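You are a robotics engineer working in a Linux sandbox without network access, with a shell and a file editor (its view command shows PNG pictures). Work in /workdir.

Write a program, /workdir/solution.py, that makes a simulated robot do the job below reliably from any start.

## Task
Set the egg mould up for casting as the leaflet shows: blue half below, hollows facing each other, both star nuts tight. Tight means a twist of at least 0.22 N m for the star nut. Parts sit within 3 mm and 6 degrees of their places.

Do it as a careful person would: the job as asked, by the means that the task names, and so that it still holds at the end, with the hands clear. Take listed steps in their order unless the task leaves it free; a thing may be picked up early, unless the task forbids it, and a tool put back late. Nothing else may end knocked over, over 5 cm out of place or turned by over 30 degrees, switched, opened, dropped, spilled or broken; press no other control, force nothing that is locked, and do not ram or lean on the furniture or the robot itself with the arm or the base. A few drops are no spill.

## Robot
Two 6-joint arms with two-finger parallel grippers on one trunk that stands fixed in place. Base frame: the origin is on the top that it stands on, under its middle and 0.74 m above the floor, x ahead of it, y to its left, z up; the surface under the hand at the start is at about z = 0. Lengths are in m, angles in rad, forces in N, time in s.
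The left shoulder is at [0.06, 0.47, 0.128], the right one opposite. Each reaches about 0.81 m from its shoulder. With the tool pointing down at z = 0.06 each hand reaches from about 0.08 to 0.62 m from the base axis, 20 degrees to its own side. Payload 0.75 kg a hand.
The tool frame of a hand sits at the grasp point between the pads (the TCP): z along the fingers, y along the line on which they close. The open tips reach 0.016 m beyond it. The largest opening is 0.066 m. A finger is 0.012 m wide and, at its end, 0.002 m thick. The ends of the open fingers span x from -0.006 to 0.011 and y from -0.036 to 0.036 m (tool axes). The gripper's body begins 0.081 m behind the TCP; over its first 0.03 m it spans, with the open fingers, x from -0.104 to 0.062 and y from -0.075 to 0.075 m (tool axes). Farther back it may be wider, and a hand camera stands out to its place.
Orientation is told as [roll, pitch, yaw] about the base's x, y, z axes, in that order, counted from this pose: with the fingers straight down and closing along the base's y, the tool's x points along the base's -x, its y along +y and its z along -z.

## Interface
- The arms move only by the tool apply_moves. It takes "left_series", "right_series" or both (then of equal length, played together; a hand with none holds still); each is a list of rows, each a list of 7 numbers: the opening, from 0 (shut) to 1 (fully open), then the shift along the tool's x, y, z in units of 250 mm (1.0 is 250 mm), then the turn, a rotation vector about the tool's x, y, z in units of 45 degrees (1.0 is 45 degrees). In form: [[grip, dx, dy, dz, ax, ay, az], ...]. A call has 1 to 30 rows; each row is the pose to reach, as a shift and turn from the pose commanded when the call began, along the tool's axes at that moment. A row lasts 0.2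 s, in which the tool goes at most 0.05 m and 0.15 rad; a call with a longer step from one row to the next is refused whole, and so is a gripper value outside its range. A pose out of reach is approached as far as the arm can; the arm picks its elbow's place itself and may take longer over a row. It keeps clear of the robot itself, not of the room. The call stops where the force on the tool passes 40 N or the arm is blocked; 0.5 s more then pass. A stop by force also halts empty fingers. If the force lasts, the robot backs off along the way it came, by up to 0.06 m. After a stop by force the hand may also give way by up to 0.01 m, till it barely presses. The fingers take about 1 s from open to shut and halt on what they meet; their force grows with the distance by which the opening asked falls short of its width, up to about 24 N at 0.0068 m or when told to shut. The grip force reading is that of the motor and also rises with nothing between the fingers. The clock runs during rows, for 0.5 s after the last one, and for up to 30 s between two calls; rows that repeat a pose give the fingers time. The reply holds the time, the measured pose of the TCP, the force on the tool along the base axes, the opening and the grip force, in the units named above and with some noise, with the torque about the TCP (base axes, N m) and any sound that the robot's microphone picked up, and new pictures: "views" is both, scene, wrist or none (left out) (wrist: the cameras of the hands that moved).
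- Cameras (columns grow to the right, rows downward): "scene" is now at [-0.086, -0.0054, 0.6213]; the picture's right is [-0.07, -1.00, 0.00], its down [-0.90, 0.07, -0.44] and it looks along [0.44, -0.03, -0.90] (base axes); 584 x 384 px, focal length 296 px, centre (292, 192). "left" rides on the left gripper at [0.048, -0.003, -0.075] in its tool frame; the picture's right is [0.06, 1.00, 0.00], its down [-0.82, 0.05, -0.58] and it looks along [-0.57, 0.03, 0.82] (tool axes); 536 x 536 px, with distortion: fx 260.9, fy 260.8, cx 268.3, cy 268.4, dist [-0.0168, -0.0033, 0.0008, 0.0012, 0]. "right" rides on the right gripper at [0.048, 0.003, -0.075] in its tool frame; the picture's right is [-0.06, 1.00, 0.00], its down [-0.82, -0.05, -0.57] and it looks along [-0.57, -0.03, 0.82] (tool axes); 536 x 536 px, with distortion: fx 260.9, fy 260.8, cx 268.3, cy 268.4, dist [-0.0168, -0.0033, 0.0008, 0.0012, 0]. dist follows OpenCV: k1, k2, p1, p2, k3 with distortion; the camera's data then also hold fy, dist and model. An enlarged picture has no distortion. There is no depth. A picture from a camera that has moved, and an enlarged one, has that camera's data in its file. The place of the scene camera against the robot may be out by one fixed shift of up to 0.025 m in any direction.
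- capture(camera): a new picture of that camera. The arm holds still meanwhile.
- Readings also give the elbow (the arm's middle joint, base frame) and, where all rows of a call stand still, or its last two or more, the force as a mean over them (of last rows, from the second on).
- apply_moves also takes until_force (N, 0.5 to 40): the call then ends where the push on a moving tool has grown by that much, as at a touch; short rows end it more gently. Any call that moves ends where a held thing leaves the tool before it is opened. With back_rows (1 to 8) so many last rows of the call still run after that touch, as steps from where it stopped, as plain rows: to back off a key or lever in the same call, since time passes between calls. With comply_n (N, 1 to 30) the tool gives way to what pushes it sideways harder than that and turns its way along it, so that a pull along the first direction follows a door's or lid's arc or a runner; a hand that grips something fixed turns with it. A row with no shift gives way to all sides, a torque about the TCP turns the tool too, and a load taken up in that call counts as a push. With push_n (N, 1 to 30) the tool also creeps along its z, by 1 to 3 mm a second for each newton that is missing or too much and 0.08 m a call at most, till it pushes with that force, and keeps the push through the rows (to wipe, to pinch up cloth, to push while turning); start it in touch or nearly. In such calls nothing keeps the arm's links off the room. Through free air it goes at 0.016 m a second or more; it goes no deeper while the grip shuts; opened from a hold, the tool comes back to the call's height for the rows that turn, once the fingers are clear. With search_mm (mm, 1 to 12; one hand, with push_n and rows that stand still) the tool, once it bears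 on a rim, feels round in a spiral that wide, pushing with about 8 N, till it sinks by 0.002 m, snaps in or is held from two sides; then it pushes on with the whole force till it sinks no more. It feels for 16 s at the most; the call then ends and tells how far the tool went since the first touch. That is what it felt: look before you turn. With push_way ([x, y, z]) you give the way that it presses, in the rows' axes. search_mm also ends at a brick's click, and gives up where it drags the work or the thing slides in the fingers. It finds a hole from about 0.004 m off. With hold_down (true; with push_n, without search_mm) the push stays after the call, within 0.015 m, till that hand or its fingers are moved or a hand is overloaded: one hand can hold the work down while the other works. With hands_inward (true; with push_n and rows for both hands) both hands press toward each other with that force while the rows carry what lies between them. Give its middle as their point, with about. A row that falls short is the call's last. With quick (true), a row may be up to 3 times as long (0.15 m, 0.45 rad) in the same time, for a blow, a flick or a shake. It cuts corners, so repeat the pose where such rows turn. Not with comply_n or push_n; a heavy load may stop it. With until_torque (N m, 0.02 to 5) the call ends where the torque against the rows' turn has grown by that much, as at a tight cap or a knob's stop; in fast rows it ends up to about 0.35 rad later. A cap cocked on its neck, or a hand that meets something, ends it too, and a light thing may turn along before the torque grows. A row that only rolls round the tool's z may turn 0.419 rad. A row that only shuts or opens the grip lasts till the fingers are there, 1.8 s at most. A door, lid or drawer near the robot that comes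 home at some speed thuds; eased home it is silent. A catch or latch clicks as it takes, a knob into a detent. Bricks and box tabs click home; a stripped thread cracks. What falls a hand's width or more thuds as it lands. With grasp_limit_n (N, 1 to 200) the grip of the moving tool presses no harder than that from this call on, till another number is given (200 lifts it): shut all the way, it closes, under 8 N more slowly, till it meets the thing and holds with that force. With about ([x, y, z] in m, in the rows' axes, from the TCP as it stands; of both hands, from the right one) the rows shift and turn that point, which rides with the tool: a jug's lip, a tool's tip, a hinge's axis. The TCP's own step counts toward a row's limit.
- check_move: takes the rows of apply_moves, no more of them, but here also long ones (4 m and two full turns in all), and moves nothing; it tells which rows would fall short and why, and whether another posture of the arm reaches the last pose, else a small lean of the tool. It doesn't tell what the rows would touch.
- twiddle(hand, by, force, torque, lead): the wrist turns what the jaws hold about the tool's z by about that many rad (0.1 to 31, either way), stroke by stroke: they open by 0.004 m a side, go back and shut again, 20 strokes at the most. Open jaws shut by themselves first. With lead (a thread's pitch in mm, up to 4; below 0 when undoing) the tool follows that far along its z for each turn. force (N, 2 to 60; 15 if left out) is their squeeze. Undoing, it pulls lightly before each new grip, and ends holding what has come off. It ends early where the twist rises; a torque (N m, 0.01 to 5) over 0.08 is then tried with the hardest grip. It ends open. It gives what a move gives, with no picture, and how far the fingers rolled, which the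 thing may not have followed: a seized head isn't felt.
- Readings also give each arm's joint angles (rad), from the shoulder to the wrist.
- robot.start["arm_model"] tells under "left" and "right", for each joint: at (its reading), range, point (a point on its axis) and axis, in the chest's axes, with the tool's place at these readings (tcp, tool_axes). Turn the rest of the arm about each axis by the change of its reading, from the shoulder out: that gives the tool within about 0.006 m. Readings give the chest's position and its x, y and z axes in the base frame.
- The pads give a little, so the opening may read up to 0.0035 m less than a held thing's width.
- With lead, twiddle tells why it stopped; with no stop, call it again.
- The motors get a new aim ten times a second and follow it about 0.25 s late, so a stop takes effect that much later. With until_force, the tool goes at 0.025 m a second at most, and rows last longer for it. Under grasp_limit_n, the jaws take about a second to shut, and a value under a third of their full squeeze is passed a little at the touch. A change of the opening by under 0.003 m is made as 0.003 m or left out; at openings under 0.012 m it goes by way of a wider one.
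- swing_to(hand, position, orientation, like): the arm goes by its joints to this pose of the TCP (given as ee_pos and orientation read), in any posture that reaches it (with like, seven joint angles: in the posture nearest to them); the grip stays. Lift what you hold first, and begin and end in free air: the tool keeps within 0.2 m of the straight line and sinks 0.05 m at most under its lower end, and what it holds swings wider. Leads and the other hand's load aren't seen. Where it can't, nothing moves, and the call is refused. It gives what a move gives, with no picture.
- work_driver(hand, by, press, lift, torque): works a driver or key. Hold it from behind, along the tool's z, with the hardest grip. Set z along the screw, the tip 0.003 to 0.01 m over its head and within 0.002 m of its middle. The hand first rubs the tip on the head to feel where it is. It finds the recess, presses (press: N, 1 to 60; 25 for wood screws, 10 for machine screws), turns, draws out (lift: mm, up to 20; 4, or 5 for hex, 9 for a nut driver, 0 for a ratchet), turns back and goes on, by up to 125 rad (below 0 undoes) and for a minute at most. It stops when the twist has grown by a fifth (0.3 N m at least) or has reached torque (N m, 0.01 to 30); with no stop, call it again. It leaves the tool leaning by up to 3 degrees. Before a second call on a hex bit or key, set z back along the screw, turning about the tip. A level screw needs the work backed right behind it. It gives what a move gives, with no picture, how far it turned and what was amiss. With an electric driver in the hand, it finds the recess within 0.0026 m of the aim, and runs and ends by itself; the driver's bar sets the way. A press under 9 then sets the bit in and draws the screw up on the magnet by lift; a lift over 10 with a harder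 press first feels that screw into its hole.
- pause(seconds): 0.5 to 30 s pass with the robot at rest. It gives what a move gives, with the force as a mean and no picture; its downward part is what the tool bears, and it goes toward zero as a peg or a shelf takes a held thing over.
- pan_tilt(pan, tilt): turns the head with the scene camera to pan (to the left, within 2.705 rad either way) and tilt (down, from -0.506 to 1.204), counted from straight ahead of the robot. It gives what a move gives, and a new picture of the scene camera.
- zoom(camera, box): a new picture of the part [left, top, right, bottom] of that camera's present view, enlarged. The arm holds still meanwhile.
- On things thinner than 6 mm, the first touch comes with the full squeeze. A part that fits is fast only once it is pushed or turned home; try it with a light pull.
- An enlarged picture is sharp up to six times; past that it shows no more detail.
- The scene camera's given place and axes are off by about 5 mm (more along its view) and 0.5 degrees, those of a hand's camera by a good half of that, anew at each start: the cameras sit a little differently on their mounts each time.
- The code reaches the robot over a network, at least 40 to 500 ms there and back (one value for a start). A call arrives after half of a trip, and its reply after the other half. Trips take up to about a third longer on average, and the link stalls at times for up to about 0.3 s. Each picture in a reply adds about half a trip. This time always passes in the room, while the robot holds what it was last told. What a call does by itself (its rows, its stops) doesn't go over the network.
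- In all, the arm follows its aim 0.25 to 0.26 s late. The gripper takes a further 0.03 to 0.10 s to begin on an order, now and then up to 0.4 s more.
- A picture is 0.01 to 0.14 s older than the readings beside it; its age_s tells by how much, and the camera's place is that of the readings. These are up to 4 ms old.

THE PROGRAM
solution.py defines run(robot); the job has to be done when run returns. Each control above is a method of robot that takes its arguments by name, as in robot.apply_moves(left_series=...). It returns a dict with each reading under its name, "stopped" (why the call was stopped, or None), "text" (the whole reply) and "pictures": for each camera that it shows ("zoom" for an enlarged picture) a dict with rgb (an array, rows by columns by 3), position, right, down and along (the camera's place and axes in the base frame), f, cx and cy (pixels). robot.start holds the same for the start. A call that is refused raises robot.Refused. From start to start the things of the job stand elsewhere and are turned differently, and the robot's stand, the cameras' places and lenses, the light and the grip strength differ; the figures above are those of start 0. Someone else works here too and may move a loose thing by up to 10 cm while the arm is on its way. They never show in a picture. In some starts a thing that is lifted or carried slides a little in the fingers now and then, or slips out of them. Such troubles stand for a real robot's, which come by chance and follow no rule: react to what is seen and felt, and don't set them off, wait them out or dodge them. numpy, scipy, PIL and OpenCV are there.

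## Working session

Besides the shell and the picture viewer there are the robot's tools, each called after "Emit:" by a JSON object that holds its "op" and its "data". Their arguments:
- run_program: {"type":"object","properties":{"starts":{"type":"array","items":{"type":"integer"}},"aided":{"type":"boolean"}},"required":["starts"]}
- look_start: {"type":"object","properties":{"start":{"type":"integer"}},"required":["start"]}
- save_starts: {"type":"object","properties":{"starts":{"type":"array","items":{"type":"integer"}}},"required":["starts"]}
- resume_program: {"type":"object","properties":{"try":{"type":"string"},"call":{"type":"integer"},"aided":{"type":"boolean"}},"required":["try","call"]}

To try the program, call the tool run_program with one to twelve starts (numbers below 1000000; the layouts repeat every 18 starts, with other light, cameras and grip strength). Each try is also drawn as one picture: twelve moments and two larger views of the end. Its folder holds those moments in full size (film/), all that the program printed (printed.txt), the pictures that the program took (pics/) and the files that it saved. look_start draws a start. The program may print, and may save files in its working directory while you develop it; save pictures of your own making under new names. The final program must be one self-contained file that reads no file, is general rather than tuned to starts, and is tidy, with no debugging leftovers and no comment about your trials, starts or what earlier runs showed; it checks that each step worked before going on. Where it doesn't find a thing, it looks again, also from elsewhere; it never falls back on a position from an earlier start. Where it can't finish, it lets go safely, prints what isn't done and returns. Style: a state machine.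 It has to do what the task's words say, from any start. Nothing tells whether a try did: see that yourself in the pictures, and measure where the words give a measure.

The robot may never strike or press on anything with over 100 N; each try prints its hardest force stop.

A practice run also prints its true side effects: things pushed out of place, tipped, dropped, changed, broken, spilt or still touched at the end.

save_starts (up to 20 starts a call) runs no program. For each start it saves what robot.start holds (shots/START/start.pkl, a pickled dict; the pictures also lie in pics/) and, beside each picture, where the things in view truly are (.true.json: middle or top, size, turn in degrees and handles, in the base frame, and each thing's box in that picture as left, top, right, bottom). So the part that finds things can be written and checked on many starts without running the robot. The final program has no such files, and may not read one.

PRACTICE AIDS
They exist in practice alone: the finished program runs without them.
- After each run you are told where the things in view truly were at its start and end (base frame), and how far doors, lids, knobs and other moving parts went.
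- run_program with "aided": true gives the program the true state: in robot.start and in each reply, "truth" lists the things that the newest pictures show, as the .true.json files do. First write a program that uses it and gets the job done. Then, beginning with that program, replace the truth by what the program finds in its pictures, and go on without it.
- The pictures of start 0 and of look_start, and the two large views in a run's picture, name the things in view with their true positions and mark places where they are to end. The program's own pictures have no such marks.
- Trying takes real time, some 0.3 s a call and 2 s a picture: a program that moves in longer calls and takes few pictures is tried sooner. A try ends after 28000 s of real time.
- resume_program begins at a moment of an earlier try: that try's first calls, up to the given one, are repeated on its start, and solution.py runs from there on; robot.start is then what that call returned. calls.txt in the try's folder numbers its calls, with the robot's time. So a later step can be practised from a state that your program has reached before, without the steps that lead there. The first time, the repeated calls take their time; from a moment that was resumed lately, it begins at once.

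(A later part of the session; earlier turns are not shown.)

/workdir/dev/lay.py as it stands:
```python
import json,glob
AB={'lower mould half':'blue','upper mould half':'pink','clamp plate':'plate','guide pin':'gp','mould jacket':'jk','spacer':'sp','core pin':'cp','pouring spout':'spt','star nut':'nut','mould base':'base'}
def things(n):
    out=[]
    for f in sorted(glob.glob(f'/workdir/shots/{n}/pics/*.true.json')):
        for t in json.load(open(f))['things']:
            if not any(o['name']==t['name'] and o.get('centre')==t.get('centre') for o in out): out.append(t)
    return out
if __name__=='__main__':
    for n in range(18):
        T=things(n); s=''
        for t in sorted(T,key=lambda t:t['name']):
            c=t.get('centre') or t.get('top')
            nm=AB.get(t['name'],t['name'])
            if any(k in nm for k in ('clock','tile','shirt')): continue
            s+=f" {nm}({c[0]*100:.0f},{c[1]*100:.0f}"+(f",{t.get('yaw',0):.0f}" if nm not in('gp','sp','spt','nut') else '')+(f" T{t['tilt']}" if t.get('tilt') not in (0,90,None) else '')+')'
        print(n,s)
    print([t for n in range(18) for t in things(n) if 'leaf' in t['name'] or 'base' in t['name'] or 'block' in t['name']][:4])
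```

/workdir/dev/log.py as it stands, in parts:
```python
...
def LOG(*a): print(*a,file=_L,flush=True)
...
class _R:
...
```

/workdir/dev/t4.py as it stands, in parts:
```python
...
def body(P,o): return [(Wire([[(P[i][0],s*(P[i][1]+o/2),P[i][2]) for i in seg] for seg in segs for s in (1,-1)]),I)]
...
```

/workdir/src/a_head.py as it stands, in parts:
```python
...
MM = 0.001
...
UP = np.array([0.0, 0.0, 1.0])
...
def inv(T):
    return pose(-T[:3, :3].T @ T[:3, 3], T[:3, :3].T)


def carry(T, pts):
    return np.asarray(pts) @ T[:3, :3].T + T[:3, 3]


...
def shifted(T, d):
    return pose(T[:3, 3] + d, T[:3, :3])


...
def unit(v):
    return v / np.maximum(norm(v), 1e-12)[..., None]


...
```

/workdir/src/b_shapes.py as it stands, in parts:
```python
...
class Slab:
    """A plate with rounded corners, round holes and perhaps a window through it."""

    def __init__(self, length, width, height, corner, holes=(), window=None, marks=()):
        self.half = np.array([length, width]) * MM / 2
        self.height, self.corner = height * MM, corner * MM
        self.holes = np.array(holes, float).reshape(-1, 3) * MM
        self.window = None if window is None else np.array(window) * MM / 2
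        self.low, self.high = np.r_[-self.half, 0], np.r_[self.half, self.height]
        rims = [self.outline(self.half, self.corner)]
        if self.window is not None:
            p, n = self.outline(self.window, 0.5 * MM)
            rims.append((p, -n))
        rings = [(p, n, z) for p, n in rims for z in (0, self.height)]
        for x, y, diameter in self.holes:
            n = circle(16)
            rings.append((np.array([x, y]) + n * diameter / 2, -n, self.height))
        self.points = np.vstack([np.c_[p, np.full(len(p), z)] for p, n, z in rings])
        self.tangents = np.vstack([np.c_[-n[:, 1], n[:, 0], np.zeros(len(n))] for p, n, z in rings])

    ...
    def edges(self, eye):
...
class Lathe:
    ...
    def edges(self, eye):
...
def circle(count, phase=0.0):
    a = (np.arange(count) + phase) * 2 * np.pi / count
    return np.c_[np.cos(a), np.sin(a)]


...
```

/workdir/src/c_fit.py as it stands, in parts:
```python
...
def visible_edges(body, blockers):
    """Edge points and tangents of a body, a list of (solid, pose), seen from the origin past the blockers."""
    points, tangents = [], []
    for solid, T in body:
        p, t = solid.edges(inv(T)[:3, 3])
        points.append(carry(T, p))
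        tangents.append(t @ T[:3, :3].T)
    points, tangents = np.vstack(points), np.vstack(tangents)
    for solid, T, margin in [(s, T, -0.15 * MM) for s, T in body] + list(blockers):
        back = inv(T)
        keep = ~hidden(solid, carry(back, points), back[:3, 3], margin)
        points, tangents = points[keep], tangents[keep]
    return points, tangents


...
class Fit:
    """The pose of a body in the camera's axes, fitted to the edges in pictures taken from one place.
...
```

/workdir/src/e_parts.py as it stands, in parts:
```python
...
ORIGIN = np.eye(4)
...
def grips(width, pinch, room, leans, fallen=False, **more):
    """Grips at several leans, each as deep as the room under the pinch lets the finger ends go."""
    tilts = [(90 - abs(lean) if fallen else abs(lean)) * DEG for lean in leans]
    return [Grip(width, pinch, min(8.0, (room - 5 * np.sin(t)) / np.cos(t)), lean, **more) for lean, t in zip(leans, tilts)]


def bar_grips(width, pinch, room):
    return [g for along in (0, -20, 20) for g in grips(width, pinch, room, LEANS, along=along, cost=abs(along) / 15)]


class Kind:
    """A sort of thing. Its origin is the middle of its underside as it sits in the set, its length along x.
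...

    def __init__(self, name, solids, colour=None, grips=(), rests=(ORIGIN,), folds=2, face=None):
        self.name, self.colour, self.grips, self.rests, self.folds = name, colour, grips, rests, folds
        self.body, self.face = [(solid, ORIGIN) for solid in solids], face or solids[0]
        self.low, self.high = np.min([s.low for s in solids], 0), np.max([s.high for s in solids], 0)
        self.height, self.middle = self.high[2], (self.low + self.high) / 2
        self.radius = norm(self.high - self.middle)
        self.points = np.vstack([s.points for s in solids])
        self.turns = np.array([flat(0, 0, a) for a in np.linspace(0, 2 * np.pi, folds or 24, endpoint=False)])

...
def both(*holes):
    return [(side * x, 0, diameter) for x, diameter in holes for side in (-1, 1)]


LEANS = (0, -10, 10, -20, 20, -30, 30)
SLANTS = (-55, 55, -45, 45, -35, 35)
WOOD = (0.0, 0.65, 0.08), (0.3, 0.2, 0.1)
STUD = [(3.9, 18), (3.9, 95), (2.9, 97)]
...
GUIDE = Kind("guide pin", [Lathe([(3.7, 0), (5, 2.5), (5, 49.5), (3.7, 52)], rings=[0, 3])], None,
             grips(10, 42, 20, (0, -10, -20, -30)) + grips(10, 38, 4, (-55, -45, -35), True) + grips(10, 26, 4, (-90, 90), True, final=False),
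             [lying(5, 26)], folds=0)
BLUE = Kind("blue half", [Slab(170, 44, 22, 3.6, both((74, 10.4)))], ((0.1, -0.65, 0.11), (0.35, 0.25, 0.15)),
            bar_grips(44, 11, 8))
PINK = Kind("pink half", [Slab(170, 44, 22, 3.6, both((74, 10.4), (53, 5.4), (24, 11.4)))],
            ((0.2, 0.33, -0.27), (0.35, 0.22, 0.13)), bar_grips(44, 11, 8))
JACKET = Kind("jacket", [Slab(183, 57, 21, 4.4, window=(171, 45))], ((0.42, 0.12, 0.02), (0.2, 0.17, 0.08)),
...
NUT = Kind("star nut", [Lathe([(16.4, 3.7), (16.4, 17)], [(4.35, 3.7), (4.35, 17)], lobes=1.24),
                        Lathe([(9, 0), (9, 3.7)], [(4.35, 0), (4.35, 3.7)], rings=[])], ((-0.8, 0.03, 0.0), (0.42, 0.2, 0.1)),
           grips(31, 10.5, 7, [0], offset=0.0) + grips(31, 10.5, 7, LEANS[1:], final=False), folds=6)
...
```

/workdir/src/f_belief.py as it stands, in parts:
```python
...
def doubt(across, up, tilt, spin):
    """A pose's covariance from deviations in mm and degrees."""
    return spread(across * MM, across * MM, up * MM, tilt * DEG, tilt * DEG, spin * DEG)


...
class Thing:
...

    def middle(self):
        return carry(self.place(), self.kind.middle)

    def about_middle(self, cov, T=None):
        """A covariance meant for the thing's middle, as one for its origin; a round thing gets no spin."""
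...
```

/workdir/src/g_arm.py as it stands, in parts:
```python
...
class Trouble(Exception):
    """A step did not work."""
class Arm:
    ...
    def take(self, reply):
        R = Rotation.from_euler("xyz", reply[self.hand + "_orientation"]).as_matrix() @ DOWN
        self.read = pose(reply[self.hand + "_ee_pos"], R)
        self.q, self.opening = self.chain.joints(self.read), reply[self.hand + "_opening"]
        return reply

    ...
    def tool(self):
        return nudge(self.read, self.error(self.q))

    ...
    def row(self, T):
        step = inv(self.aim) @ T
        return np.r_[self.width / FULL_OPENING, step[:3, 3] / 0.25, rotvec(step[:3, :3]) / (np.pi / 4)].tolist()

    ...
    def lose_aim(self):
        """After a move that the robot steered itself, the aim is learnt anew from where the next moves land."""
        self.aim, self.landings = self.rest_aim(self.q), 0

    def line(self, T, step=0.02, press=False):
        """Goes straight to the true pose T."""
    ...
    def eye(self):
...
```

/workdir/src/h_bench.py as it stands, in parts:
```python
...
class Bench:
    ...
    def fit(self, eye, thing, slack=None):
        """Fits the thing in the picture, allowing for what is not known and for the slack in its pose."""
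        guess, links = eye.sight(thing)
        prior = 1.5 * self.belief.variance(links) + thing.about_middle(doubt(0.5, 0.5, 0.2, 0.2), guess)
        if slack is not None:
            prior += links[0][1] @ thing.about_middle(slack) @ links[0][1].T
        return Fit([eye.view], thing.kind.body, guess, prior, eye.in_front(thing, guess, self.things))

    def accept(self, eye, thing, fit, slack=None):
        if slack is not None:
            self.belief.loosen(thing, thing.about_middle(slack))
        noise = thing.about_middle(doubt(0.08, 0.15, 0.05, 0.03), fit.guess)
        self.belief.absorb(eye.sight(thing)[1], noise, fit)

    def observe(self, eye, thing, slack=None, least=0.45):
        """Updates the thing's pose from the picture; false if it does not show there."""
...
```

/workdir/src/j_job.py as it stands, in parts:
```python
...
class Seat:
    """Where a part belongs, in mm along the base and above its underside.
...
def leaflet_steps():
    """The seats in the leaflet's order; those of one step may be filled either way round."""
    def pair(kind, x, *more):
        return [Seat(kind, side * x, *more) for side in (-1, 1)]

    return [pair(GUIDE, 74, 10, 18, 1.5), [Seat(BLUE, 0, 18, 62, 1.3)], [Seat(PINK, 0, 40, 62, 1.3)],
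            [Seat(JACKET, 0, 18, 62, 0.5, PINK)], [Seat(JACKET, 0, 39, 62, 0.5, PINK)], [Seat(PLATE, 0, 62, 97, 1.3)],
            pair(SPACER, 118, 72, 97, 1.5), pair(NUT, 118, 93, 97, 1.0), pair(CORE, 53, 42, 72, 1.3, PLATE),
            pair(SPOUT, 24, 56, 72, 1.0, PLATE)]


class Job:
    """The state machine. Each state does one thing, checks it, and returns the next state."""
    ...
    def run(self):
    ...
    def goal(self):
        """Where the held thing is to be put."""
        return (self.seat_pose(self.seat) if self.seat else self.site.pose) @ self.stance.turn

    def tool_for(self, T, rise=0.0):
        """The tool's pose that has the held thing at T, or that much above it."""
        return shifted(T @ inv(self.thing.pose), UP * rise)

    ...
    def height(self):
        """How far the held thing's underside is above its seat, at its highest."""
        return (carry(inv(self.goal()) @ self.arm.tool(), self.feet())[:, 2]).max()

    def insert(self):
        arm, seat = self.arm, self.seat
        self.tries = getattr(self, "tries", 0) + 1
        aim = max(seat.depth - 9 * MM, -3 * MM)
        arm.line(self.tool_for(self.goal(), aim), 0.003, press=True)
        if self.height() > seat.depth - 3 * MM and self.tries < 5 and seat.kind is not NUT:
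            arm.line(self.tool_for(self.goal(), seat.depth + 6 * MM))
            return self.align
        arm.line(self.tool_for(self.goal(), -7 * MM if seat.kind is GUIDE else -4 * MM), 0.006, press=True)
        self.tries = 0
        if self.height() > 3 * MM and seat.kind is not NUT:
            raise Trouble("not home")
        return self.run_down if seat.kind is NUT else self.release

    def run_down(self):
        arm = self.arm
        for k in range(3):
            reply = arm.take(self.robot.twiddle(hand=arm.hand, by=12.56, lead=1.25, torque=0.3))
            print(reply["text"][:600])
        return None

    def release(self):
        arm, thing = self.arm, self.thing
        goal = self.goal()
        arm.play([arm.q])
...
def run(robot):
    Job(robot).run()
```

```bash
cd /workdir && cat dev/log.py dev/mk.sh dev/lg.sh dev/vm.py dev/util.py dev/fake.py; ls; ls start0 start0/pics
```

```text
# ======== dev logging
import time as _time
_L=open('log.txt','w'); _S={'n':0,'clock':0,'truth':None,'img':None,'eye':None,'calls':0}
np.set_printoptions(precision=1,suppress=True,linewidth=200,floatmode='fixed')
def LOG(*a): print(*a,file=_L,flush=True)
def _d(d): return f'{d[:3]*1e3}{np.degrees(d[3:])}'
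def _flush():
    if _S['img'] is not None: cv2.imwrite(f"v{_S['n']:03d}.jpg",_S['img'][...,::-1],[1,88])
    _S['img']=None
def _draw(eye,thing,fit,ok):
    if _S['eye'] is not eye:
        _flush(); _S['eye']=eye; _S['n']+=1; _S['sc']=2 if eye.arm else 1
        _S['img']=cv2.resize(eye.view.rgb,None,fx=_S['sc'],fy=_S['sc'],interpolation=cv2.INTER_CUBIC)
    if _S['img'] is None: return
    p=carry(fit.pose,fit.outline(fit.pose)[0])
    for u in eye.view.project(p[p[:,2]>0.01]):
        u=(u+0.5)*_S['sc']-0.5
        if abs(u).max()<5000: cv2.circle(_S['img'],(int(u[0]*16),int(u[1]*16)),20,((255,255,0) if thing.arm else (0,255,0)) if ok else (255,0,0),-1,cv2.LINE_AA,4)
_fit=Bench.fit
def _f(s,eye,t,*a,**k): _S['fit']=_fit(s,eye,t,*a,**k); return _S['fit']
Bench.fit=_f
_obs=Bench.observe
def _o(s,eye,t,*a,**k):
    r=_obs(s,eye,t,*a,**k); f=_S['fit']; _draw(eye,t,f,r); d=gap(f.pose,f.guess)
    R=eye.place()[:3,:3] if not t.arm else t.arm.mount[:3,:3]
    if f.count>=20 or t.arm: LOG(f"    v{_S['n']} {'held ' if t.arm else ''}{t.kind.name} {'ok' if r else 'NO'} s{f.support:.2f} n{f.count} u{f.surprise:.1f} {_d(axes(R)@d)}")
    return r
Bench.observe=_o
class _R:
    def __init__(s,r): s._r=r; s.start=r.start; s.Refused=r.Refused
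    def __getattr__(s,n):
        f=getattr(s._r,n)
        def g(**k):
            r=f(**k); _S['calls']+=1; _S['clock']=r.get('clock',_S['clock'])
            if r.get('truth'): _S['truth']=r['truth']
            if r.get('stopped'): LOG('    STOPPED',n,r['stopped'])
            if r.get('sound'): LOG('    SOUND',r['sound'])
            if n=='check_move' and any('short' in a for a in r): LOG('    CHECK',len(list(k.values())[0]),[b for a,b in r.items() if 'short' in a])
            if n=='twiddle': LOG('    twiddle',k,{a:b for a,b in r.items() if a not in('text','truth','pictures') and not a.startswith(('left_j','right_j','chest','head','left_el','right_el'))})
            return r
        return g
def _wrap(name):
    f=getattr(Job,name)
    def g(s,*a,**k):
        LOG(f"{name} #{_S['calls']} t{_S['clock']:.0f}", *( [s.arm.hand,s.thing.kind.name,'seat' if s.seat else 'relay',f"lean {np.degrees(np.arccos(-s.stance.tool[2,2])):.0f}",s.thing.middle()*1e3] if name=='approach' else []))
        try: return f(s,*a,**k)
        except Exception as e: LOG('  EXC',repr(e)); raise
        finally: _flush()
    g.__name__=name; setattr(Job,name,g)
for _n in 'survey approach grasp carry_over put_down align insert run_down tighten release verify finish recover search give_up inspect push_home'.split():
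    if hasattr(Job,_n): _wrap(_n)
_line=Arm.line
def _l(s,T,*a,**k):
    d0=gap(T,s.tool()); _line(s,T,*a,**k); LOG(f"      line {_d(d0)} left {_d(gap(T,s.tool()))}"+(' press' if k.get('press') else ''))
Arm.line=_l
_fing=Arm.fingers
def _g(s,w,*a,**k):
    T=s.read; r=_fing(s,w,*a,**k); LOG(f"      fingers {w*1e3:.0f} -> {s.opening*1e3:.1f} moved {_d(gap(s.read,T))}"); return r
Arm.fingers=_g
_h=Job.height
def _hh(s): r=_h(s); LOG(f'      height {r*1e3:.1f}'); return r
Job.height=_hh
_run=run
def run(robot):
    try: _run(_R(robot))
    finally: _flush(); LOG('end',_S['calls'],_S['clock'])
#!/bin/bash
cd /workdir; cat src/*.py "$@" > solution.py; python3 -m py_compile solution.py && wc -l solution.py
#!/bin/bash
# usage: lg.sh RUN START [from-regex] [lines]
d=$(ls -d /workdir/runs/$(printf %03d $1)_start$2*|head -1)
awk '/^survey/{s=1;print;next} /^[a-z]/{s=0} !(s&&/ ok /){print}' $d/log.txt | sed -n "/${3:-.}/,\$p" | head -${4:-60} | sed 's/  */ /g; s/\[ /[/g' | cut -c1-${5:-130}
# usage: vm.py RUN[:start] COLS SCALE [crop x0,y0,x1,y1] ids
import sys; exec(open('/workdir/dev/util.py').read())
d=rundir(sys.argv[1]); cols=int(sys.argv[2]); sc=float(sys.argv[3]); a=sys.argv[4:]; crop=None
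if ',' in a[0]: crop=[int(x) for x in a[0].split(',')]; a=a[1:]
ims=[]
for k in a:
    im=cv2.imread(f'{d}/v{int(k):03d}.jpg')[...,::-1]
    if crop: im=im[crop[1]:crop[3],crop[0]:crop[2]]
    im=cv2.resize(im,None,fx=sc,fy=sc,interpolation=cv2.INTER_AREA); cv2.putText(im,k,(4,16),0,.6,(255,0,255),2); ims.append(im)
tile(ims,cols)
import glob, json, pickle, sys, time
from PIL import Image
def load_src(upto='z'):
    code=''
    for f in sorted(glob.glob('/workdir/src/*.py')):
        if f.split('/')[-1][0] <= upto: code+=open(f).read()
    return code
def rundir(n): n=str(n).split(':'); return sorted(glob.glob(f'/workdir/runs/{int(n[0]):03d}_'+('start'+n[1] if len(n)>1 else '*')))[0]
def loadpic(path):
    d=json.load(open(path[:-4]+'.json')); d['rgb']=np.array(Image.open(path).convert('RGB')); return d
def pic(n,k,cam=''): return loadpic(sorted(glob.glob(f'{rundir(n)}/pics/{k:03d}_{cam}*.png'))[0])
def overlay(view, body, T, blockers=(), sc=2, img=None, col=(0,255,0)):
    if img is None: img=cv2.resize(view.rgb,None,fx=sc,fy=sc,interpolation=cv2.INTER_CUBIC)
    p,t=visible_edges([(s,T@pl) for s,pl in body],blockers)
    for u in view.project(p):
        u=(u+0.5)*sc-0.5
        if abs(u).max()<5000: cv2.circle(img,(int(u[0]*16),int(u[1]*16)),16,col,-1,cv2.LINE_AA,4)
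    return img
def tile(ims,cols,path='/workdir/tmp/a.png'):
    h=max(i.shape[0] for i in ims); w=max(i.shape[1] for i in ims)
    W=np.zeros((h*((len(ims)+cols-1)//cols),w*cols,3),np.uint8)
    for k,i in enumerate(ims): W[(k//cols)*h:(k//cols)*h+i.shape[0],(k%cols)*w:(k%cols)*w+i.shape[1]]=i
    Image.fromarray(W).save(path)
import numpy as np, cv2
np.set_printoptions(precision=4,suppress=True,linewidth=200)
def dimfit(make, dims, free, data, its=6, reach=(2.5,2,1.5,1,.7,.5), show=True):
    """data: list of [views, T, prior, blockers]"""
    from scipy.spatial import cKDTree
    dims=dict(dims)
    G=[d[1] for d in data]
    Ts=[Fit(d[0],make(**dims),d[1],d[2],d[3]).pose for d in data]
    for it in range(its):
        b0=make(**dims); bs=[make(**{**dims,k:dims[k]+0.01}) for k in free]
        n=len(free); H=np.eye(n)*0.1; g=np.zeros(n); keep=[]
        for (views,_,prior,bl),T,G0 in zip(data,Ts,G):
            p,t=visible_edges([(s,T@pl) for s,pl in b0],bl)
            trees=[]
            for b in bs:
                q=np.vstack([carry(T@pl,s.edges(inv(T@pl)[:3,3])[0]) for s,pl in b]); trees.append((q,cKDTree(q)))
            A=[];r=[];w=[]
            for v in views:
                tr=Trace(v,p,t,T[:3,3])
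                if len(tr.pixels)<5: continue
                rc=reach[min(it,len(reach)-1)]
                off,c=v.edges_near(tr.pixels,tr.normals,max(rc*MM*np.median(tr.scale),1.5+rc))
                D=np.stack([((v.project(q[k.query(tr.points)[1]])-tr.pixels)*tr.normals).sum(1)/0.01 for q,k in trees],1)
                D=np.where(np.abs(D)>3*tr.scale[:,None]*MM,0,D)
                nz=np.hypot(0.3,0.08*MM*tr.scale)
                A.append(np.c_[D,tr.across]/nz[:,None]); r.append(off/nz); w.append(c/(1+(off/nz/(6*rc))**2))
            A=np.vstack(A);r=np.concatenate(r);w=np.concatenate(w)*0.3
            Hh=(A.T*w)@A; gg=(A.T*w)@r; S=np.linalg.inv(prior); Hh[n:,n:]+=S; gg[n:]-=S@gap(T,G0)
            K=np.linalg.inv(Hh[n:,n:]); H+=Hh[:n,:n]-Hh[:n,n:]@K@Hh[n:,:n]; g+=gg[:n]-Hh[:n,n:]@K@gg[n:]; keep.append((K,gg[n:],Hh[n:,:n]))
        d=np.linalg.solve(H,g)
        for k,x in zip(free,d): dims[k]+=x
        Ts=[nudge(T,K@(a-B@d)) for T,(K,a,B) in zip(Ts,keep)]
    print({k:(round(float(dims[k]),2),round(float(s),2)) for k,s in zip(free,np.sqrt(np.diag(np.linalg.inv(H))))})
    return dims,Ts
def ori(r): 
    from scipy.spatial.transform import Rotation
    return Rotation.from_euler('xyz',r).as_matrix()@np.diag([-1.,1,-1])
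exec(open('/workdir/dev/sv.py').read().replace("load_src('e')","load_src(UPTO)").replace("def stitch","def stitch_old"))
class FakeRobot:
    class Refused(Exception): pass
    def __init__(s,n): s.start=pickle.load(open(f'/workdir/shots/{n%18}/start.pkl','rb'))
def report(b,n):
    tr=truth(n); s=''
    pairs=[]
    for t in b.things:
        c=[(norm(carry(T,k.middle)-t.middle()),T) for k,T in tr if k is t.kind]
        if not t.found: s+=f' MISSING {t.kind.name};'
        elif c: pairs.append((t,min(c,key=lambda x:x[0])[1]))
    A=np.array([t.middle()[:2] for t,T in pairs]); B=np.array([carry(T,t.kind.middle)[:2] for t,T in pairs])
    M,_=cv2.estimateAffinePartial2D(A*1e3,B*1e3); e=norm(A*1e3@M[:,:2].T+M[:,2]-B*1e3)
    for (t,T),x in zip(pairs,e):
        ang=np.degrees(np.arccos(np.clip(t.pose[:3,2]@T[:3,2],-1,1)))
        yaw=np.degrees(wrap(heading(t.pose)-heading(T),2*np.pi/t.kind.folds)) if t.kind.folds and t.kind is not NUT else 0
        if (x>2.5 or ang>5 or abs(yaw)>2) and len([1 for k,_ in tr if k is t.kind])==b.STOCK.count(t.kind): s+=f' {t.kind.name} off {x:.1f}mm {ang:.0f} {yaw:.0f};'
    return f'scale {np.hypot(*M[0,:2]):.4f} rms {np.sqrt(np.median(e**2)):.1f}'+s
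__pycache__
dev
pics
runs
shots
solution.py
src
start0
tmp
start0:
pics

start0/pics:
000_left.json
000_left.png
000_right.json
000_right.png
000_scene.json
000_scene.png
```

View /workdir/start0/pics/000_scene.png

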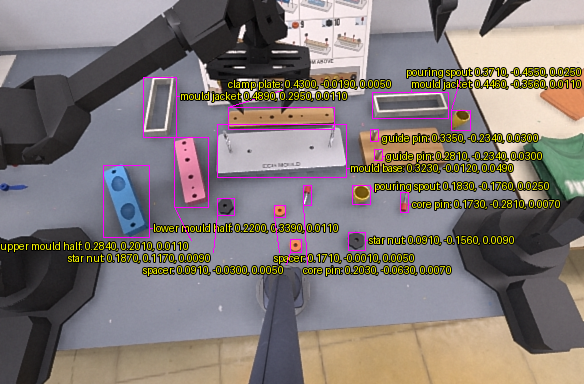

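```bash
cd /workdir && ls runs | tail -8; python3 dev/lay.py | head -30; cat shots/0/pics/*scene*.true.json | head -c 2500
```

```text
009_start12
010_start0
011_start0
011_start1
011_start3
011_start4
012_start0
012_start12
0  plate(43,-2,-91) cp(20,-6,72) cp(17,-28,-112) gp(28,-23) gp(34,-23) blue(22,34,-154) base(32,-1,-90) jk(49,30,0) jk(45,-36,90) spt(18,-18) spt(37,-46) sp(17,-0) sp(9,-3) nut(19,12) nut(9,-16) pink(28,20,14)
1  plate(42,-1,-91) cp(12,-8,168) cp(34,-42,55) gp(29,-21) gp(35,-21) blue(11,20,-76) base(32,-1,-90) jk(41,34,117) jk(46,-27,71) spt(19,-2) spt(18,-24) sp(19,-8) sp(46,17) nut(7,-8) nut(17,-36) pink(25,30,80)
2  plate(45,-1,-90) cp(13,-33,-71) cp(21,-20,-48) gp(28,-23) gp(34,-23) blue(16,21,-109) jk(50,36,92) jk(58,-31,-26) spt(32,-48) spt(44,-39) sp(30,29) sp(16,-23) nut(29,22) nut(17,6) pink(38,26,-86)
3  plate(43,1,-85) cp(26,-44,-134) cp(4,-28,-57) gp(28,-23) gp(34,-23) blue(30,24,-68) base(32,-1,-90) jk(52,35,-126) jk(56,-29,-179) spt(24,-33) spt(50,-42) sp(8,-21) sp(19,-20) nut(34,42) nut(14,-16) pink(11,19,-3)
4  plate(45,-10,74) cp(31,-18,86) cp(22,-22,11) gp(28,-23) gp(34,-23) blue(51,34,101) base(32,-1,-90) jk(43,34,-93) jk(54,-40,-111) spt(30,-46) spt(14,-33) sp(14,-2) sp(21,-11) nut(13,22) nut(16,-16) pink(32,36,-100)
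5  plate(47,-2,-86) cp(14,-6,-21) cp(22,-42,-56) gp(29,-23) gp(34,-22) blue(16,32,-5) jk(48,28,-18) jk(46,-29,-102) pin block(33,-29,-81) spt(22,-18) spt(22,-7) sp(9,16) sp(10,-16) nut(17,24) nut(20,9) pink(30,26,-94)
6  plate(38,0,-87) cp(44,-23,142) cp(38,-17,-111) gp(23,-23) gp(28,-23) blue(10,21,18) jk(38,29,104) jk(46,-37,46) spt(10,-34) spt(32,-48) sp(15,-20) sp(2,-11) nut(9,-0) nut(18,10) pink(26,27,-80)
7  plate(44,2,-88) cp(23,-27,177) cp(12,-31,-78) gp(28,-23) gp(34,-23) blue(22,23,-22) jk(51,34,133) jk(52,-38,138) spt(48,-16) spt(23,-46) sp(50,11) sp(20,-13) nut(14,5) nut(15,-22) pink(36,28,-87)
8  plate(44,-1,-89) cp(50,-7,94) cp(30,-44,95) gp(28,-23) gp(34,-23) blue(21,28,-112) base(32,-1,-90) jk(46,25,85) jk(47,-26,-80) spt(13,-28) spt(39,-24) sp(21,-16) sp(17,-12) nut(17,7) nut(10,-4) pink(33,25,-83)
9  plate(38,-1,-90) cp(23,-35,86 T28) cp(13,-10,34) gp(26,-26) gp(31,-26) blue(12,11,-100) base(27,-1,-90) jk(46,36,35) jk(45,-34,-89) spt(15,-35) spt(18,-19) sp(17,-1) sp(33,-19) nut(13,29) nut(8,-21) pink(31,20,-12)
10  plate(42,-1,-91) cp(13,-25,172) cp(10,-16,150) gp(28,-23) gp(34,-23) blue(10,25,152) jk(50,33,-16) jk(52,-36,-1) pin block(31,-30,-90) spt(18,-33) spt(17,-13) sp(23,12) sp(19,-1) nut(12,12) nut(11,-1) pink(34,28,-76)
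11  plate(44,-2,-95) cp(23,-40,90) cp(16,-17,51) gp(28,-21) gp(34,-21) blue(15,24,153) jk(56,30,79) jk(54,-40,23) pin block(31,-28,-89) spt(11,-11) spt(42,-20) sp(15,6) sp(41,24) nut(10,1) nut(19,-30) pink(30,33,-96)
12  plate(44,-19,-88) cp(7,-34,-99) cp(21,-32,-39) gp(29,-34) gp(34,-34) blue(9,14,-96) jk(46,26,-173) jk(50,-49,-126) spt(19,-22) spt(48,-26) sp(11,-8) sp(17,-3) nut(56,14) nut(19,5) pink(31,22,-101)
13  plate(38,1,-93) cp(3,-10,106) cp(44,-2,7) gp(22,-21) gp(27,-21) blue(9,18,-157) jk(39,34,-93) jk(45,-31,-137) pin block(25,-28,-88) spt(42,-45) spt(40,-18) sp(14,-14) sp(14,2) nut(18,33) nut(18,-5) pink(29,30,-97)
14  plate(42,-10,-89) cp(14,-27,110) cp(48,-2,-163) gp(30,-25) gp(35,-25) blue(12,26,83) base(32,-1,-90) jk(42,31,105) jk(60,-34,-26) spt(20,-40) spt(22,-18) sp(18,22) sp(23,10) nut(18,-11) nut(18,-32) pink(27,26,-79)
15  plate(47,-9,92) cp(46,-36,150) cp(40,-18,41) gp(27,-33) gp(33,-33) blue(12,21,78) jk(50,24,-73) jk(48,-50,55) pin block(30,-40,-88) spt(18,-19) spt(20,-45) sp(16,-2) sp(19,-30) nut(9,-8) nut(6,-33) pink(36,15,-120)
16  plate(44,-9,99) cp(11,-36,70) cp(38,-48,26) gp(28,-33) gp(34,-33) blue(11,10,176) jk(48,24,-93) jk(52,-43,-2) pin block(31,-40,-90) spt(44,-34) spt(23,-54) sp(24,19) sp(14,-0) nut(7,-12) nut(19,-30) pink(38,21,-78)
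17  plate(43,7,-86) cp(45,-10,65) cp(42,-20,23) gp(28,-23) gp(34,-23) blue(21,28,-25) base(32,-1,-90) jk(52,34,26) jk(48,-39,-41) spt(35,-48) spt(18,-14) sp(17,-21) sp(21,-30) nut(21,-5) nut(13,10) pink(36,38,85)
[{'name': 'mould base', 'centre': [0.323, -0.012, 0.049], 'size': [0.3, 0.11, 0.098], 'yaw': -90.0, 'tilt': 0, 'foot_top_z': [0.0, 0.098], 'box': [54, 99, 396, 229]}, {'name': 'mould base', 'centre': [0.323, -0.012, 0.049], 'size': [0.3, 0.11, 0.098], 'yaw': -90.0, 'tilt': 0, 'foot_top_z': [0.0, 0.098], 'box': [-12, -6, 406, 177]}, {'name': 'mould base', 'centre': [0.323, -0.012, 0.049], 'size': [0.3, 0.11, 0.098], 'yaw': -90.0, 'tilt': 0, 'foot_top_z': [0.0, 0.098], 'box': [84, 114, 412, 235]}, {'name': 'mould base', 'centre': [0.323, -0.012, 0.049], 'size': [0.3, 0.11, 0.098], 'yaw': -90.0, 'tilt': 0, 'foot_top_z': [0.0, 0.098], 'box': [84, 106, 417, 229]}]
{"time_s": 0.0, "things": [{"name": "lower mould half", "centre": [0.22, 0.339, 0.011], "size": [0.17, 0.044, 0.022], "yaw": -154.0, "tilt": 0, "foot_top_z": [0.0, 0.022], "box": [103, 165, 149, 237]}, {"name": "upper mould half", "centre": [0.284, 0.201, 0.011], "size": [0.17, 0.044, 0.022], "yaw": 14.0, "tilt": 0, "foot_top_z": [0.0, 0.022], "box": [174, 137, 208, 207]}, {"name": "clamp plate", "centre": [0.43, -0.019, 0.005], "size": [0.27, 0.05, 0.01], "yaw": -91.0, "tilt": 0, "foot_top_z": [0.0, 0.01], "box": [228, 107, 334, 129]}, {"name": "guide pin", "centre": [0.281, -0.234, 0.03], "size": [0.01, 0.01, 0.052], "yaw": -90.0, "tilt": 0, "foot_top_z": [0.004, 0.056], "box": [374, 149, 382, 160]}, {"name": "mould jacket", "centre": [0.489, 0.295, 0.011], "size": [0.183, 0.057, 0.021], "yaw": 0.0, "tilt": 0, "foot_top_z": [0.0, 0.021], "box": [143, 77, 176, 137]}, {"name": "spacer", "centre": [0.171, -0.001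, 0.005], "size": [0.024, 0.024, 0.009], "yaw": -167.0, "tilt": 0, "foot_top_z": [0.0, 0.009], "box": [274, 205, 285, 217]}, {"name": "core pin", "centre": [0.203, -0.063, 0.007], "size": [0.014, 0.014, 0.046], "yaw": 72.0, "tilt": 90, "foot_top_z": [0.0, 0.014], "box": [303, 185, 311, 205]}, {"name": "pouring spout", "centre": [0.183, -0.176, 0.025], "size": [0.034, 0.034, 0.05], "yaw": -179.0, "tilt": 0, "foot_top_z": [0.0, 0.05], "box": [352, 185, 370, 204]}, {"name": "guide pin", "centre": [0.335, -0.234, 0.03], "size": [0.01, 0.01, 0.052], "yaw": -90.0, "tilt": 0, "foot_top_z": [0.004, 0.056], "box": [370, 129, 378, 141]}, {"name": "mould jacket", "centre": [0.446, -0.356, 0.011], "size": [0.183, 0.057, 0.021], "yaw": 90.0, "tilt": 0, "foot_top_z": [0.0, 0.021], "box": [372, 92, 448, 118]}, {"name": "spacer", "centre": [0.091, -0.03, 0.005], "size": [0.024, 0.024, 0.009], "yaw": 174.0, "tilt": 0, "foot_top_z": [0.0, 0.009], "box": [290, 239, 301, 252]}, {"name": "core pin", "centre": [0.173, -0.281, 0.007], "size": [0.014, 0.014, 0.046], "yaw": -112.0, "tilt": 90, "foot_top_z": [0.0, 0.014], "box": [400, 192, 408, 212]}, {"name": "pouring spout", "centre": [0.371, -0.455, 0.025], "size": [0.034, 0.034, 0.05], "yaw": 31.0, "tilt": 0, "foot_top_z": [0.0, 0.05], "box": [451, 110, 470, 130]}, {"name": "star nut", "centre": [0.187, 0.117, 0.009], "size": [0.035, 0.035, 0.017], "yaw": 19.0, "tilt": 0, "foot_top_z": [0.0, 0.017], "box": [217, 198, 234, 215]}, {"name": "star nut", "centre": [0.091, -0.156, 0.009], "size": [0.035, 0.035, 0.017], "yaw": -
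```

```bash
cd /workdir && ls runs/012_start0 | head -20; ls runs/012_start0 | wc -l; dev/lg.sh 12 0 approach 90
```

```text
calls.txt
film
film.png
log.txt
pics
printed.txt
solution.py
v001.jpg
v002.jpg
v003.jpg
v004.jpg
v005.jpg
v006.jpg
v007.jpg
v008.jpg
v009.jpg
v010.jpg
v011.jpg
v012.jpg
v013.jpg
45
approach #9 t8 right guide pin seat lean 0 [270.4 -229.4 30.0]
 v2 base ok s0.95 n46 u1.5 [22.6 5.9 12.4][3.4 -1.6 -4.0]
 v2 pin block ok s0.88 n194 u2.4 [-1.2 -1.3 1.2][-0.8 1.0 -0.3]
 v2 guide pin ok s0.60 n44 u1.4 [1.0 -1.4 0.1][-1.3 -0.7 -0.0]
 v2 guide pin ok s0.76 n48 u1.5 [0.7 -0.5 0.0][0.3 0.3 0.0]
grasp #12 t27
 line [6.9 3.9 -20.8][1.7 -1.3 -4.3] left [-0.5 1.6 -0.5][0.3 0.0 0.2]
 v3 base ok s0.94 n45 u1.7 [0.5 1.2 0.7][0.2 -0.3 0.0]
 v3 pin block ok s0.87 n165 u1.7 [0.0 -1.0 0.1][-0.2 0.2 -0.1]
 v3 guide pin ok s0.55 n43 u1.0 [-0.4 -0.5 0.4][0.1 0.3 0.0]
 v3 guide pin ok s0.76 n47 u1.0 [0.2 -0.1 -0.2][0.3 0.3 0.0]
 line [-0.4 1.2 -24.1][0.4 0.2 0.2] left [-0.1 0.3 1.3][0.0 -0.1 0.0]
 v4 base ok s0.96 n34 u2.1 [1.6 0.3 0.2][0.2 -0.4 -0.0]
 v4 pin block ok s0.87 n124 u1.4 [0.3 -0.6 0.1][-0.2 0.2 -0.1]
 v4 guide pin ok s0.68 n50 u0.6 [-0.0 -0.1 0.2][0.1 0.2 0.0]
 v4 guide pin ok s0.80 n47 u0.8 [0.5 -0.3 -0.3][-0.2 0.0 -0.0]
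 line [0.9 -0.1 1.3][0.0 0.0 -0.1] left [0.4 0.4 0.7][-0.1 -0.1 -0.2]
 fingers 0 -> 8.9 moved [0.5 -0.4 0.0][-0.2 -0.1 -0.1]
 line [0.0 0.0 45.0][0.0 0.0 0.0] left [0.7 0.3 0.8][-0.0 0.1 -0.1]
 v5 base ok s0.93 n58 u1.9 [-2.1 0.7 0.0][0.2 -0.1 0.2]
 v5 pin block ok s0.92 n192 u1.8 [-0.4 -0.8 0.1][-0.1 0.1 0.3]
 v5 held guide pin ok s0.90 n30 u1.7 [-2.7 0.4 1.8][-0.7 -1.8 -0.0]
carry_over #20 t36
align #22 t43
 v6 base ok s0.86 n129 u1.6 [-2.3 -1.1 2.0][0.5 1.4 0.2]
 v6 clamp plate ok s0.95 n186 u2.2 [1.5 1.1 -0.2][-0.2 -0.1 -0.2]
 v6 held guide pin ok s0.92 n30 u1.0 [-1.0 -0.3 1.1][0.4 -0.3 0.0]
 line [0.9 -2.2 -8.6][0.1 1.7 0.2] left [-0.2 1.5 -1.1][0.3 0.2 0.2]
 line [-0.2 1.5 -1.1][0.3 0.2 0.2] left [-0.2 -0.3 -0.1][0.0 -0.1 0.0]
 v7 base ok s0.87 n125 u1.1 [0.6 0.4 0.3][0.0 0.1 -0.1]
 v7 clamp plate ok s0.93 n156 u0.9 [0.5 0.2 -0.1][-0.0 -0.1 -0.0]
 v7 held guide pin ok s0.88 n29 u0.3 [-0.0 0.0 -0.2][-0.1 -0.1 -0.0]
 line [0.2 0.0 -5.0][-0.0 -0.1 -0.0] left [0.3 1.1 0.0][0.1 -0.1 -0.0]
 line [0.3 1.1 0.0][0.1 -0.1 -0.0] left [0.2 -0.4 1.1][-0.0 0.0 -0.0]
 v8 base ok s0.84 n121 u0.5 [0.2 -0.3 -0.0][-0.0 -0.1 -0.0]
 v8 clamp plate ok s0.93 n150 u0.5 [0.2 -0.1 -0.1][0.0 -0.1 -0.0]
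 v8 held guide pin ok s0.90 n30 u1.1 [0.8 0.1 -0.7][-0.0 0.5 -0.0]
insert #29 t49
 line [0.1 -0.5 -13.3][0.2 0.2 -0.1] left [-0.2 -3.1 -6.7][-0.5 0.2 -0.2] press
 height 5.7
 line [-0.2 -3.1 8.3][-0.5 0.2 -0.2] left [0.6 0.7 0.9][0.1 -0.1 0.1]
align #31 t53
 v9 base ok s0.85 n121 u0.4 [0.2 -0.1 0.0][-0.0 -0.0 -0.1]
 v9 clamp plate ok s0.94 n152 u0.6 [0.1 -0.2 -0.1][0.0 -0.1 -0.0]
 v9 held guide pin ok s0.86 n28 u1.5 [-0.9 -0.7 0.3][1.0 0.5 0.0]
 line [1.7 -0.2 5.2][-0.2 0.9 0.0] left [-0.0 1.6 0.6][0.2 -0.1 0.2]
 line [-0.0 1.6 0.6][0.2 -0.1 0.2] left [0.2 0.1 -0.2][0.0 0.0 0.0]
 v10 base ok s0.87 n125 u0.7 [0.1 0.3 0.2][-0.0 0.0 0.1]
 v10 clamp plate ok s0.92 n153 u0.6 [0.1 0.3 -0.0][-0.0 -0.1 0.1]
 v10 held guide pin ok s0.85 n30 u1.1 [1.2 0.1 -0.6][-0.1 0.9 0.0]
 line [0.2 0.6 -5.4][0.6 0.4 0.1] left [0.7 -1.0 -0.3][0.0 0.3 0.0]
 line [0.7 -1.0 -0.3][0.0 0.3 0.0] left [0.5 0.3 0.4][0.2 0.1 0.0]
 v11 base ok s0.84 n120 u0.6 [-0.1 -0.2 -0.1][-0.0 0.1 -0.1]
 v11 clamp plate ok s0.92 n153 u0.7 [-0.0 -0.3 -0.3][0.0 -0.1 -0.1]
 v11 held guide pin ok s0.82 n30 u0.8 [0.7 0.1 -0.4][-0.1 0.5 0.0]
insert #38 t60
 line [0.3 0.2 -14.0][0.5 0.4 -0.0] left [-0.8 -2.6 -6.8][-0.7 0.3 -0.2] press
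 height 5.8
 line [-0.8 -2.6 8.2][-0.7 0.3 -0.2] left [-1.7 0.7 0.7][-0.0 -0.1 0.1]
align #40 t63
 v12 base ok s0.86 n115 u0.4 [0.2 0.0 0.1][0.0 -0.0 -0.0]
 v12 clamp plate ok s0.90 n146 u0.4 [0.2 0.1 -0.1][-0.0 -0.1 0.0]
 v12 held guide pin ok s0.88 n31 u1.7 [1.4 0.1 -0.9][-0.3 1.9 0.0]
 line [-1.4 0.4 4.0][1.5 0.9 0.1] left [-1.6 -0.6 -0.2][-0.3 0.2 0.0]
 line [-1.6 -0.6 -0.2][-0.3 0.2 0.0] left [0.1 1.1 -0.3][0.1 -0.1 0.1]
 line [0.1 1.1 -0.3][0.1 -0.1 0.1] left [-0.2 -0.5 1.0][-0.1 -0.0 -0.1]
 v13 base ok s0.86 n122 u0.9 [0.5 -0.2 0.2][-0.1 -0.0 -0.1]
 v13 clamp plate ok s0.91 n152 u0.5 [0.3 -0.1 -0.1][-0.0 -0.1 -0.0]
 v13 held guide pin ok s0.89 n32 u1.3 [1.1 0.2 -0.7][-0.2 0.9 0.0]
 line [0.0 -0.3 -4.3][0.4 0.3 -0.1] left [-0.2 -0.5 -0.5][0.1 -0.0 -0.2]
 v14 base ok s0.83 n117 u0.4 [-0.1 0.2 0.2][0.0 0.0 0.0]
 v14 clamp plate ok s0.91 n149 u0.4 [-0.0 0.1 0.0][-0.0 -0.1 0.0]
 v14 held guide pin ok s0.89 n32 u0.8 [-0.5 -0.1 0.4][0.1 -0.3 -0.0]
insert #47 t70
 line [-0.1 -0.4 -14.1][-0.1 -0.1 -0.2] left [1.2 -3.6 -6.5][-0.8 0.4 -0.1] press
 height 5.5
 line [1.2 -3.6 8.5][-0.8 0.4 -0.1] left [0.7 -0.5 1.2][0.1 0.1 -0.0]
align #49 t74
 v15 base ok s0.85 n118 u0.5 [-0.1 -0.3 0.1][-0.0 0.0 -0.0]
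 v15 clamp plate ok s0.92 n148 u0.5 [-0.0 -0.2 -0.1][-0.0 -0.1 -0.0]
 v15 held guide pin ok s0.80 n32 u2.3 [0.4 0.0 -0.9][0.1 2.4 -0.0]
 line [1.9 -1.9 4.4][1.6 1.8 -0.0] left [-0.4 -0.1 -0.0][-0.1 0.2 -0.2]
 v16 base ok s0.85 n119 u1.3 [0.8 -0.3 0.1][-0.1 -0.0 -0.1]
 v16 clamp plate ok s0.92 n154 u0.8 [0.4 -0.2 -0.1][-0.0 -0.1 -0.1]
 v16 held guide pin ok s0.84 n31 u0.9 [0.7 0.2 -0.3][-0.1 0.8 0.0]
 line [0.1 -0.1 -5.1][0.3 0.5 -0.4] left [-0.0 -0.7 -0.5][0.1 0.2 -0.1]
 v17 base ok s0.84 n116 u0.7 [0.1 0.1 0.4][-0.0 0.1 -0.0]
 v17 clamp plate ok s0.91 n146 u0.5 [0.1 -0.0 0.0][-0.1 -0.1 0.0]
 v17 held guide pin ok s0.83 n32 u1.0 [0.0 0.1 0.5][-0.2 0.3 0.0]
insert #54 t77
```

```bash
cd /workdir && python3 - <<'EOF'
import re
def sub(f,a,b,n=1):
    s=open(f).read(); assert a in s,(f,a); open(f,'w').write(s.replace(a,b) if n==0 else s.replace(a,b,n))
# squash
sub('src/c_fit.py',"p, t = solid.edges(inv(T)[:3, 3])","p, t = solid.edges(np.linalg.inv(T)[:3, 3])")
sub('src/c_fit.py',"        back = inv(T)\n        keep = ~hidden","        back = np.linalg.inv(T)\n        keep = ~hidden")
sub('src/f_belief.py',"    def middle(self):","""    def body(self):
        \"\"\"Its solids; a rubber one is as much narrower as the fingers squeeze it.\"\"\"
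        squeeze = self.arm.opening / (2 * self.kind.high[1]) if self.arm and self.kind.soft else 1
        return [(solid, np.diag([1, min(1, squeeze), 1, 1])) for solid, _ in self.kind.body]

    def middle(self):""")
sub('src/e_parts.py',"folds=2, face=None):","folds=2, face=None, soft=False):")
sub('src/e_parts.py',"        self.body, self.face = [(solid, ORIGIN) for solid in solids], face or solids[0]","        self.body, self.face, self.soft = [(solid, ORIGIN) for solid in solids], face or solids[0], soft")
sub('src/e_parts.py','''BLUE = Kind("blue half", [Slab(170, 44, 22, 3.6, both((74, 10.4)))], ((0.1, -0.65, 0.11), (0.35, 0.25, 0.15)),
            bar_grips(44, 11, 8))''','''BLUE = Kind("blue half", [Slab(170, 44, 22, 3.6, both((74, 10.4)), marks=[egg(-1), egg(1)])],
            ((0.1, -0.65, 0.11), (0.35, 0.25, 0.15)), bar_grips(44, 11, 8), soft=True)''')
sub('src/e_parts.py',"((0.2, 0.33, -0.27), (0.35, 0.22, 0.13)), bar_grips(44, 11, 8))","((0.2, 0.33, -0.27), (0.35, 0.22, 0.13)), bar_grips(44, 11, 8), soft=True)")
sub('src/e_parts.py',"\n\nLEANS = (0,",'''

def egg(side):
    c, s = circle(28).T
    return np.c_[side * (38.9 + 20.8 * c), 14.7 * s * (1 - 0.135 * c)]


LEANS = (0,''')
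sub('src/b_shapes.py','''"""A plate with rounded corners, round holes and perhaps a window through it."""''','''"""A plate with rounded corners, round holes, and perhaps a window through it or outlines on its top."""''')
sub('src/b_shapes.py',"        self.points = np.vstack([np.c_[p, np.full(len(p), z)] for p, n, z in rings])","""        for p in marks:
            rings.append((p * MM, unit(np.roll(p, 1, 0) - np.roll(p, -1, 0))[:, ::-1] * (-1, 1), self.height))
        self.points = np.vstack([np.c_[p, np.full(len(p), z)] for p, n, z in rings])""")
sub('src/h_bench.py',"return Fit([eye.view], thing.kind.body, guess,","return Fit([eye.view], thing.body(), guess,")
sub('src/h_bench.py',"""        noise = thing.about_middle(doubt(0.08, 0.15, 0.05, 0.03), fit.guess)
""","""        noise = thing.about_middle(doubt(0.08, 0.15, 0.05, 0.03), fit.guess)
        depth = carry(fit.guess, thing.kind.middle) * 0.2 * MM / thing.kind.high[1]     # blur makes things look wider
        noise[:3, :3] += np.outer(depth, depth)
""")
sub('src/j_job.py',"pair(GUIDE, 74, 10, 18, 1.5), [Seat(BLUE, 0, 18, 62, 1.3)], [Seat(PINK, 0, 40, 62, 1.3)],","pair(GUIDE, 74, 4, 18, 1.5), [Seat(BLUE, 0, 18, 56, 1.3)], [Seat(PINK, 0, 40, 56, 1.3)],")
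EOF
grep -n "class\|def " src/g_arm.py | head -40; tail -30 runs/012_start12/printed.txt; tail -5 runs/012_start12/calls.txt | cut -c1-200
```

```text
12:class Trouble(Exception):
16:class Arm:
21:    def __init__(self, robot, hand, belief):
31:    def take(self, reply):
39:    def likeness(self, q):
42:    def error(self, q):
45:    def tool(self):
48:    def joints(self, T):
52:    def room(self, tools):
60:    def friction(self, q):
67:    def rest_aim(self, q):
70:    def row(self, T):
74:    def rows(self, aims):
83:    def send(self, aims):
95:    def play(self, path, press=False):
111:    def lose_aim(self):
115:    def line(self, T, step=0.02, press=False):
125:    def can_follow(self, path):
131:    def miss(self, T, points):
136:    def settle(self, T, points, across, up=2 * MM, tries=4):
143:    def fingers(self, width):
149:    def eye(self):
161:    def calibrate(self, view):
insert: the right arm was stopped: stopped in row 8 (right hand): the force on the tool passed its limit at 41 N (the readings are from after the stop); the commanded pose is now the measured one
83 136.0 s capture
84 138.1 s apply_moves
85 138.3 s capture
86 140.6 s apply_moves
87 142.9 s apply_moves
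```

```bash
cd /workdir && python3 - <<'EOF'
def sub(f,a,b,n=1):
    s=open(f).read(); assert a in s,(f,a); open(f,'w').write(s.replace(a,b) if n==0 else s.replace(a,b,n))
sub('src/g_arm.py',"    def can_follow(self, path):",'''    def push(self, force, rows=2, **more):
        """Lets the robot press straight down with that force."""
        way = (-UP @ self.tool()[:3, :3]).tolist()
        reply = self.take(self.robot.apply_moves(**{self.hand + "_series": [self.row(self.aim)] * rows},
                                                 push_n=force, push_way=way, **more))
        self.lose_aim()
        return reply

    def can_follow(self, path):''')
s=open('src/j_job.py').read()
a=s.index("    def insert(self):"); b=s.index("    def run_down(self):")
s=s[:a]+'''    def insert(self):
        arm, seat = self.arm, self.seat
        self.tries = getattr(self, "tries", 0) + 1
        arm.line(self.tool_for(self.goal(), max(seat.depth - 7 * MM, -3 * MM)), 0.003, press=True)
        if self.height() > seat.depth - 3 * MM and seat.kind is not NUT:
            arm.push(10, search_mm=4)
            if self.height() > seat.depth - 4 * MM:
                if self.tries > 3:
                    raise Trouble("not in")
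                arm.line(shifted(arm.tool(), UP * 8 * MM))
                return self.align
        self.tries = 0
        if seat.kind is NUT:
            return self.run_down
        while self.height() > 2 * MM:
            before = self.height()
            arm.line(self.tool_for(self.goal(), max(before - 20 * MM, -5 * MM)), 0.006, press=True)
            if self.height() > before - 2 * MM:
                break
        if self.height() > 3 * MM:
            raise Trouble("not home")
        return self.release

'''+s[b:]
open('src/j_job.py','w').write(s)
sub('dev/log.py',"            if n=='twiddle':","""            if 'push_n' in k or 'until_torque' in k or 'until_force' in k: LOG('    PUSH',{a:b for a,b in k.items() if 'series' not in a and a!='push_way'},{a:b for a,b in r.items() if 'force' in a or not a.startswith(('left_','right_','chest','head','text','truth','pictures','clock'))})
            if n=='twiddle':""")
sub('dev/log.py',"_run=run\n","""import pickle as _pk
_G=[k for k in globals().values() if isinstance(k,Kind)]; _G+=[g for k in _G for g in k.grips]
def _save(job):
    class P(_pk.Pickler):
        def persistent_id(s,o):
            if o is job.robot: return 'robot'
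            if isinstance(o,Kind): return 'K'+o.name
            if isinstance(o,Grip): return next(f'G{k.name}|{i}' for k in _G if isinstance(k,Kind) for i,g in enumerate(k.grips) if g is o)
            if isinstance(o,type) and o.__name__ in globals() and globals()[o.__name__] is o and o.__module__==Job.__module__: return 'C'+o.__name__
    with open(f"ck{_S['calls']}.pkl",'wb') as f: P(f).dump(job.__dict__)
def _load(path,robot):
    K={k.name:k for k in _G if isinstance(k,Kind)}
    class U(_pk.Unpickler):
        def persistent_load(s,i):
            if i=='robot': return robot
            if i[0]=='K': return K[i[1:]]
            if i[0]=='C': return globals()[i[1:]]
            a,b=i[1:].split('|'); return K[a].grips[min(int(b),len(K[a].grips)-1)]
    job=Job.__new__(Job); job.__dict__.update(U(open(path,'rb')).load()); return job
def _ck(name):
    f=getattr(Job,name)
    def g(s,*a,**k):
        _save(s); return f(s,*a,**k)
    g.__name__=name; setattr(Job,name,g)
for _n in ('approach','align','run_down','tighten'):
    if hasattr(Job,_n): _ck(_n)
RESUME=None
_run=run
""")
sub('dev/log.py',"    try: _run(_R(robot))","""    try:
        if RESUME:
            job=_load(RESUME[0],_R(robot)); _S['calls']=RESUME[1]; first=getattr(job,RESUME[2]); sv=Job.survey
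            def once(s):
                Job.survey=sv; return first()
            Job.survey=once; job.run()
        else: _run(_R(robot))""")
EOF
cat > dev/rs.sh <<'EOF'
#!/bin/bash
# usage: rs.sh RUN START CALL STATE [extra files]
cd /workdir; d=$(ls -d /workdir/runs/$(printf %03d $1)_start$2|head -1)
echo "RESUME=('$d/ck$3.pkl',$3,'$4')" > tmp/res.py; dev/mk.sh dev/log.py tmp/res.py "${@:5}"; ls $d/ck$3.pkl
EOF
chmod +x dev/rs.sh; dev/mk.sh dev/log.py
```

```text
1620 solution.py
```

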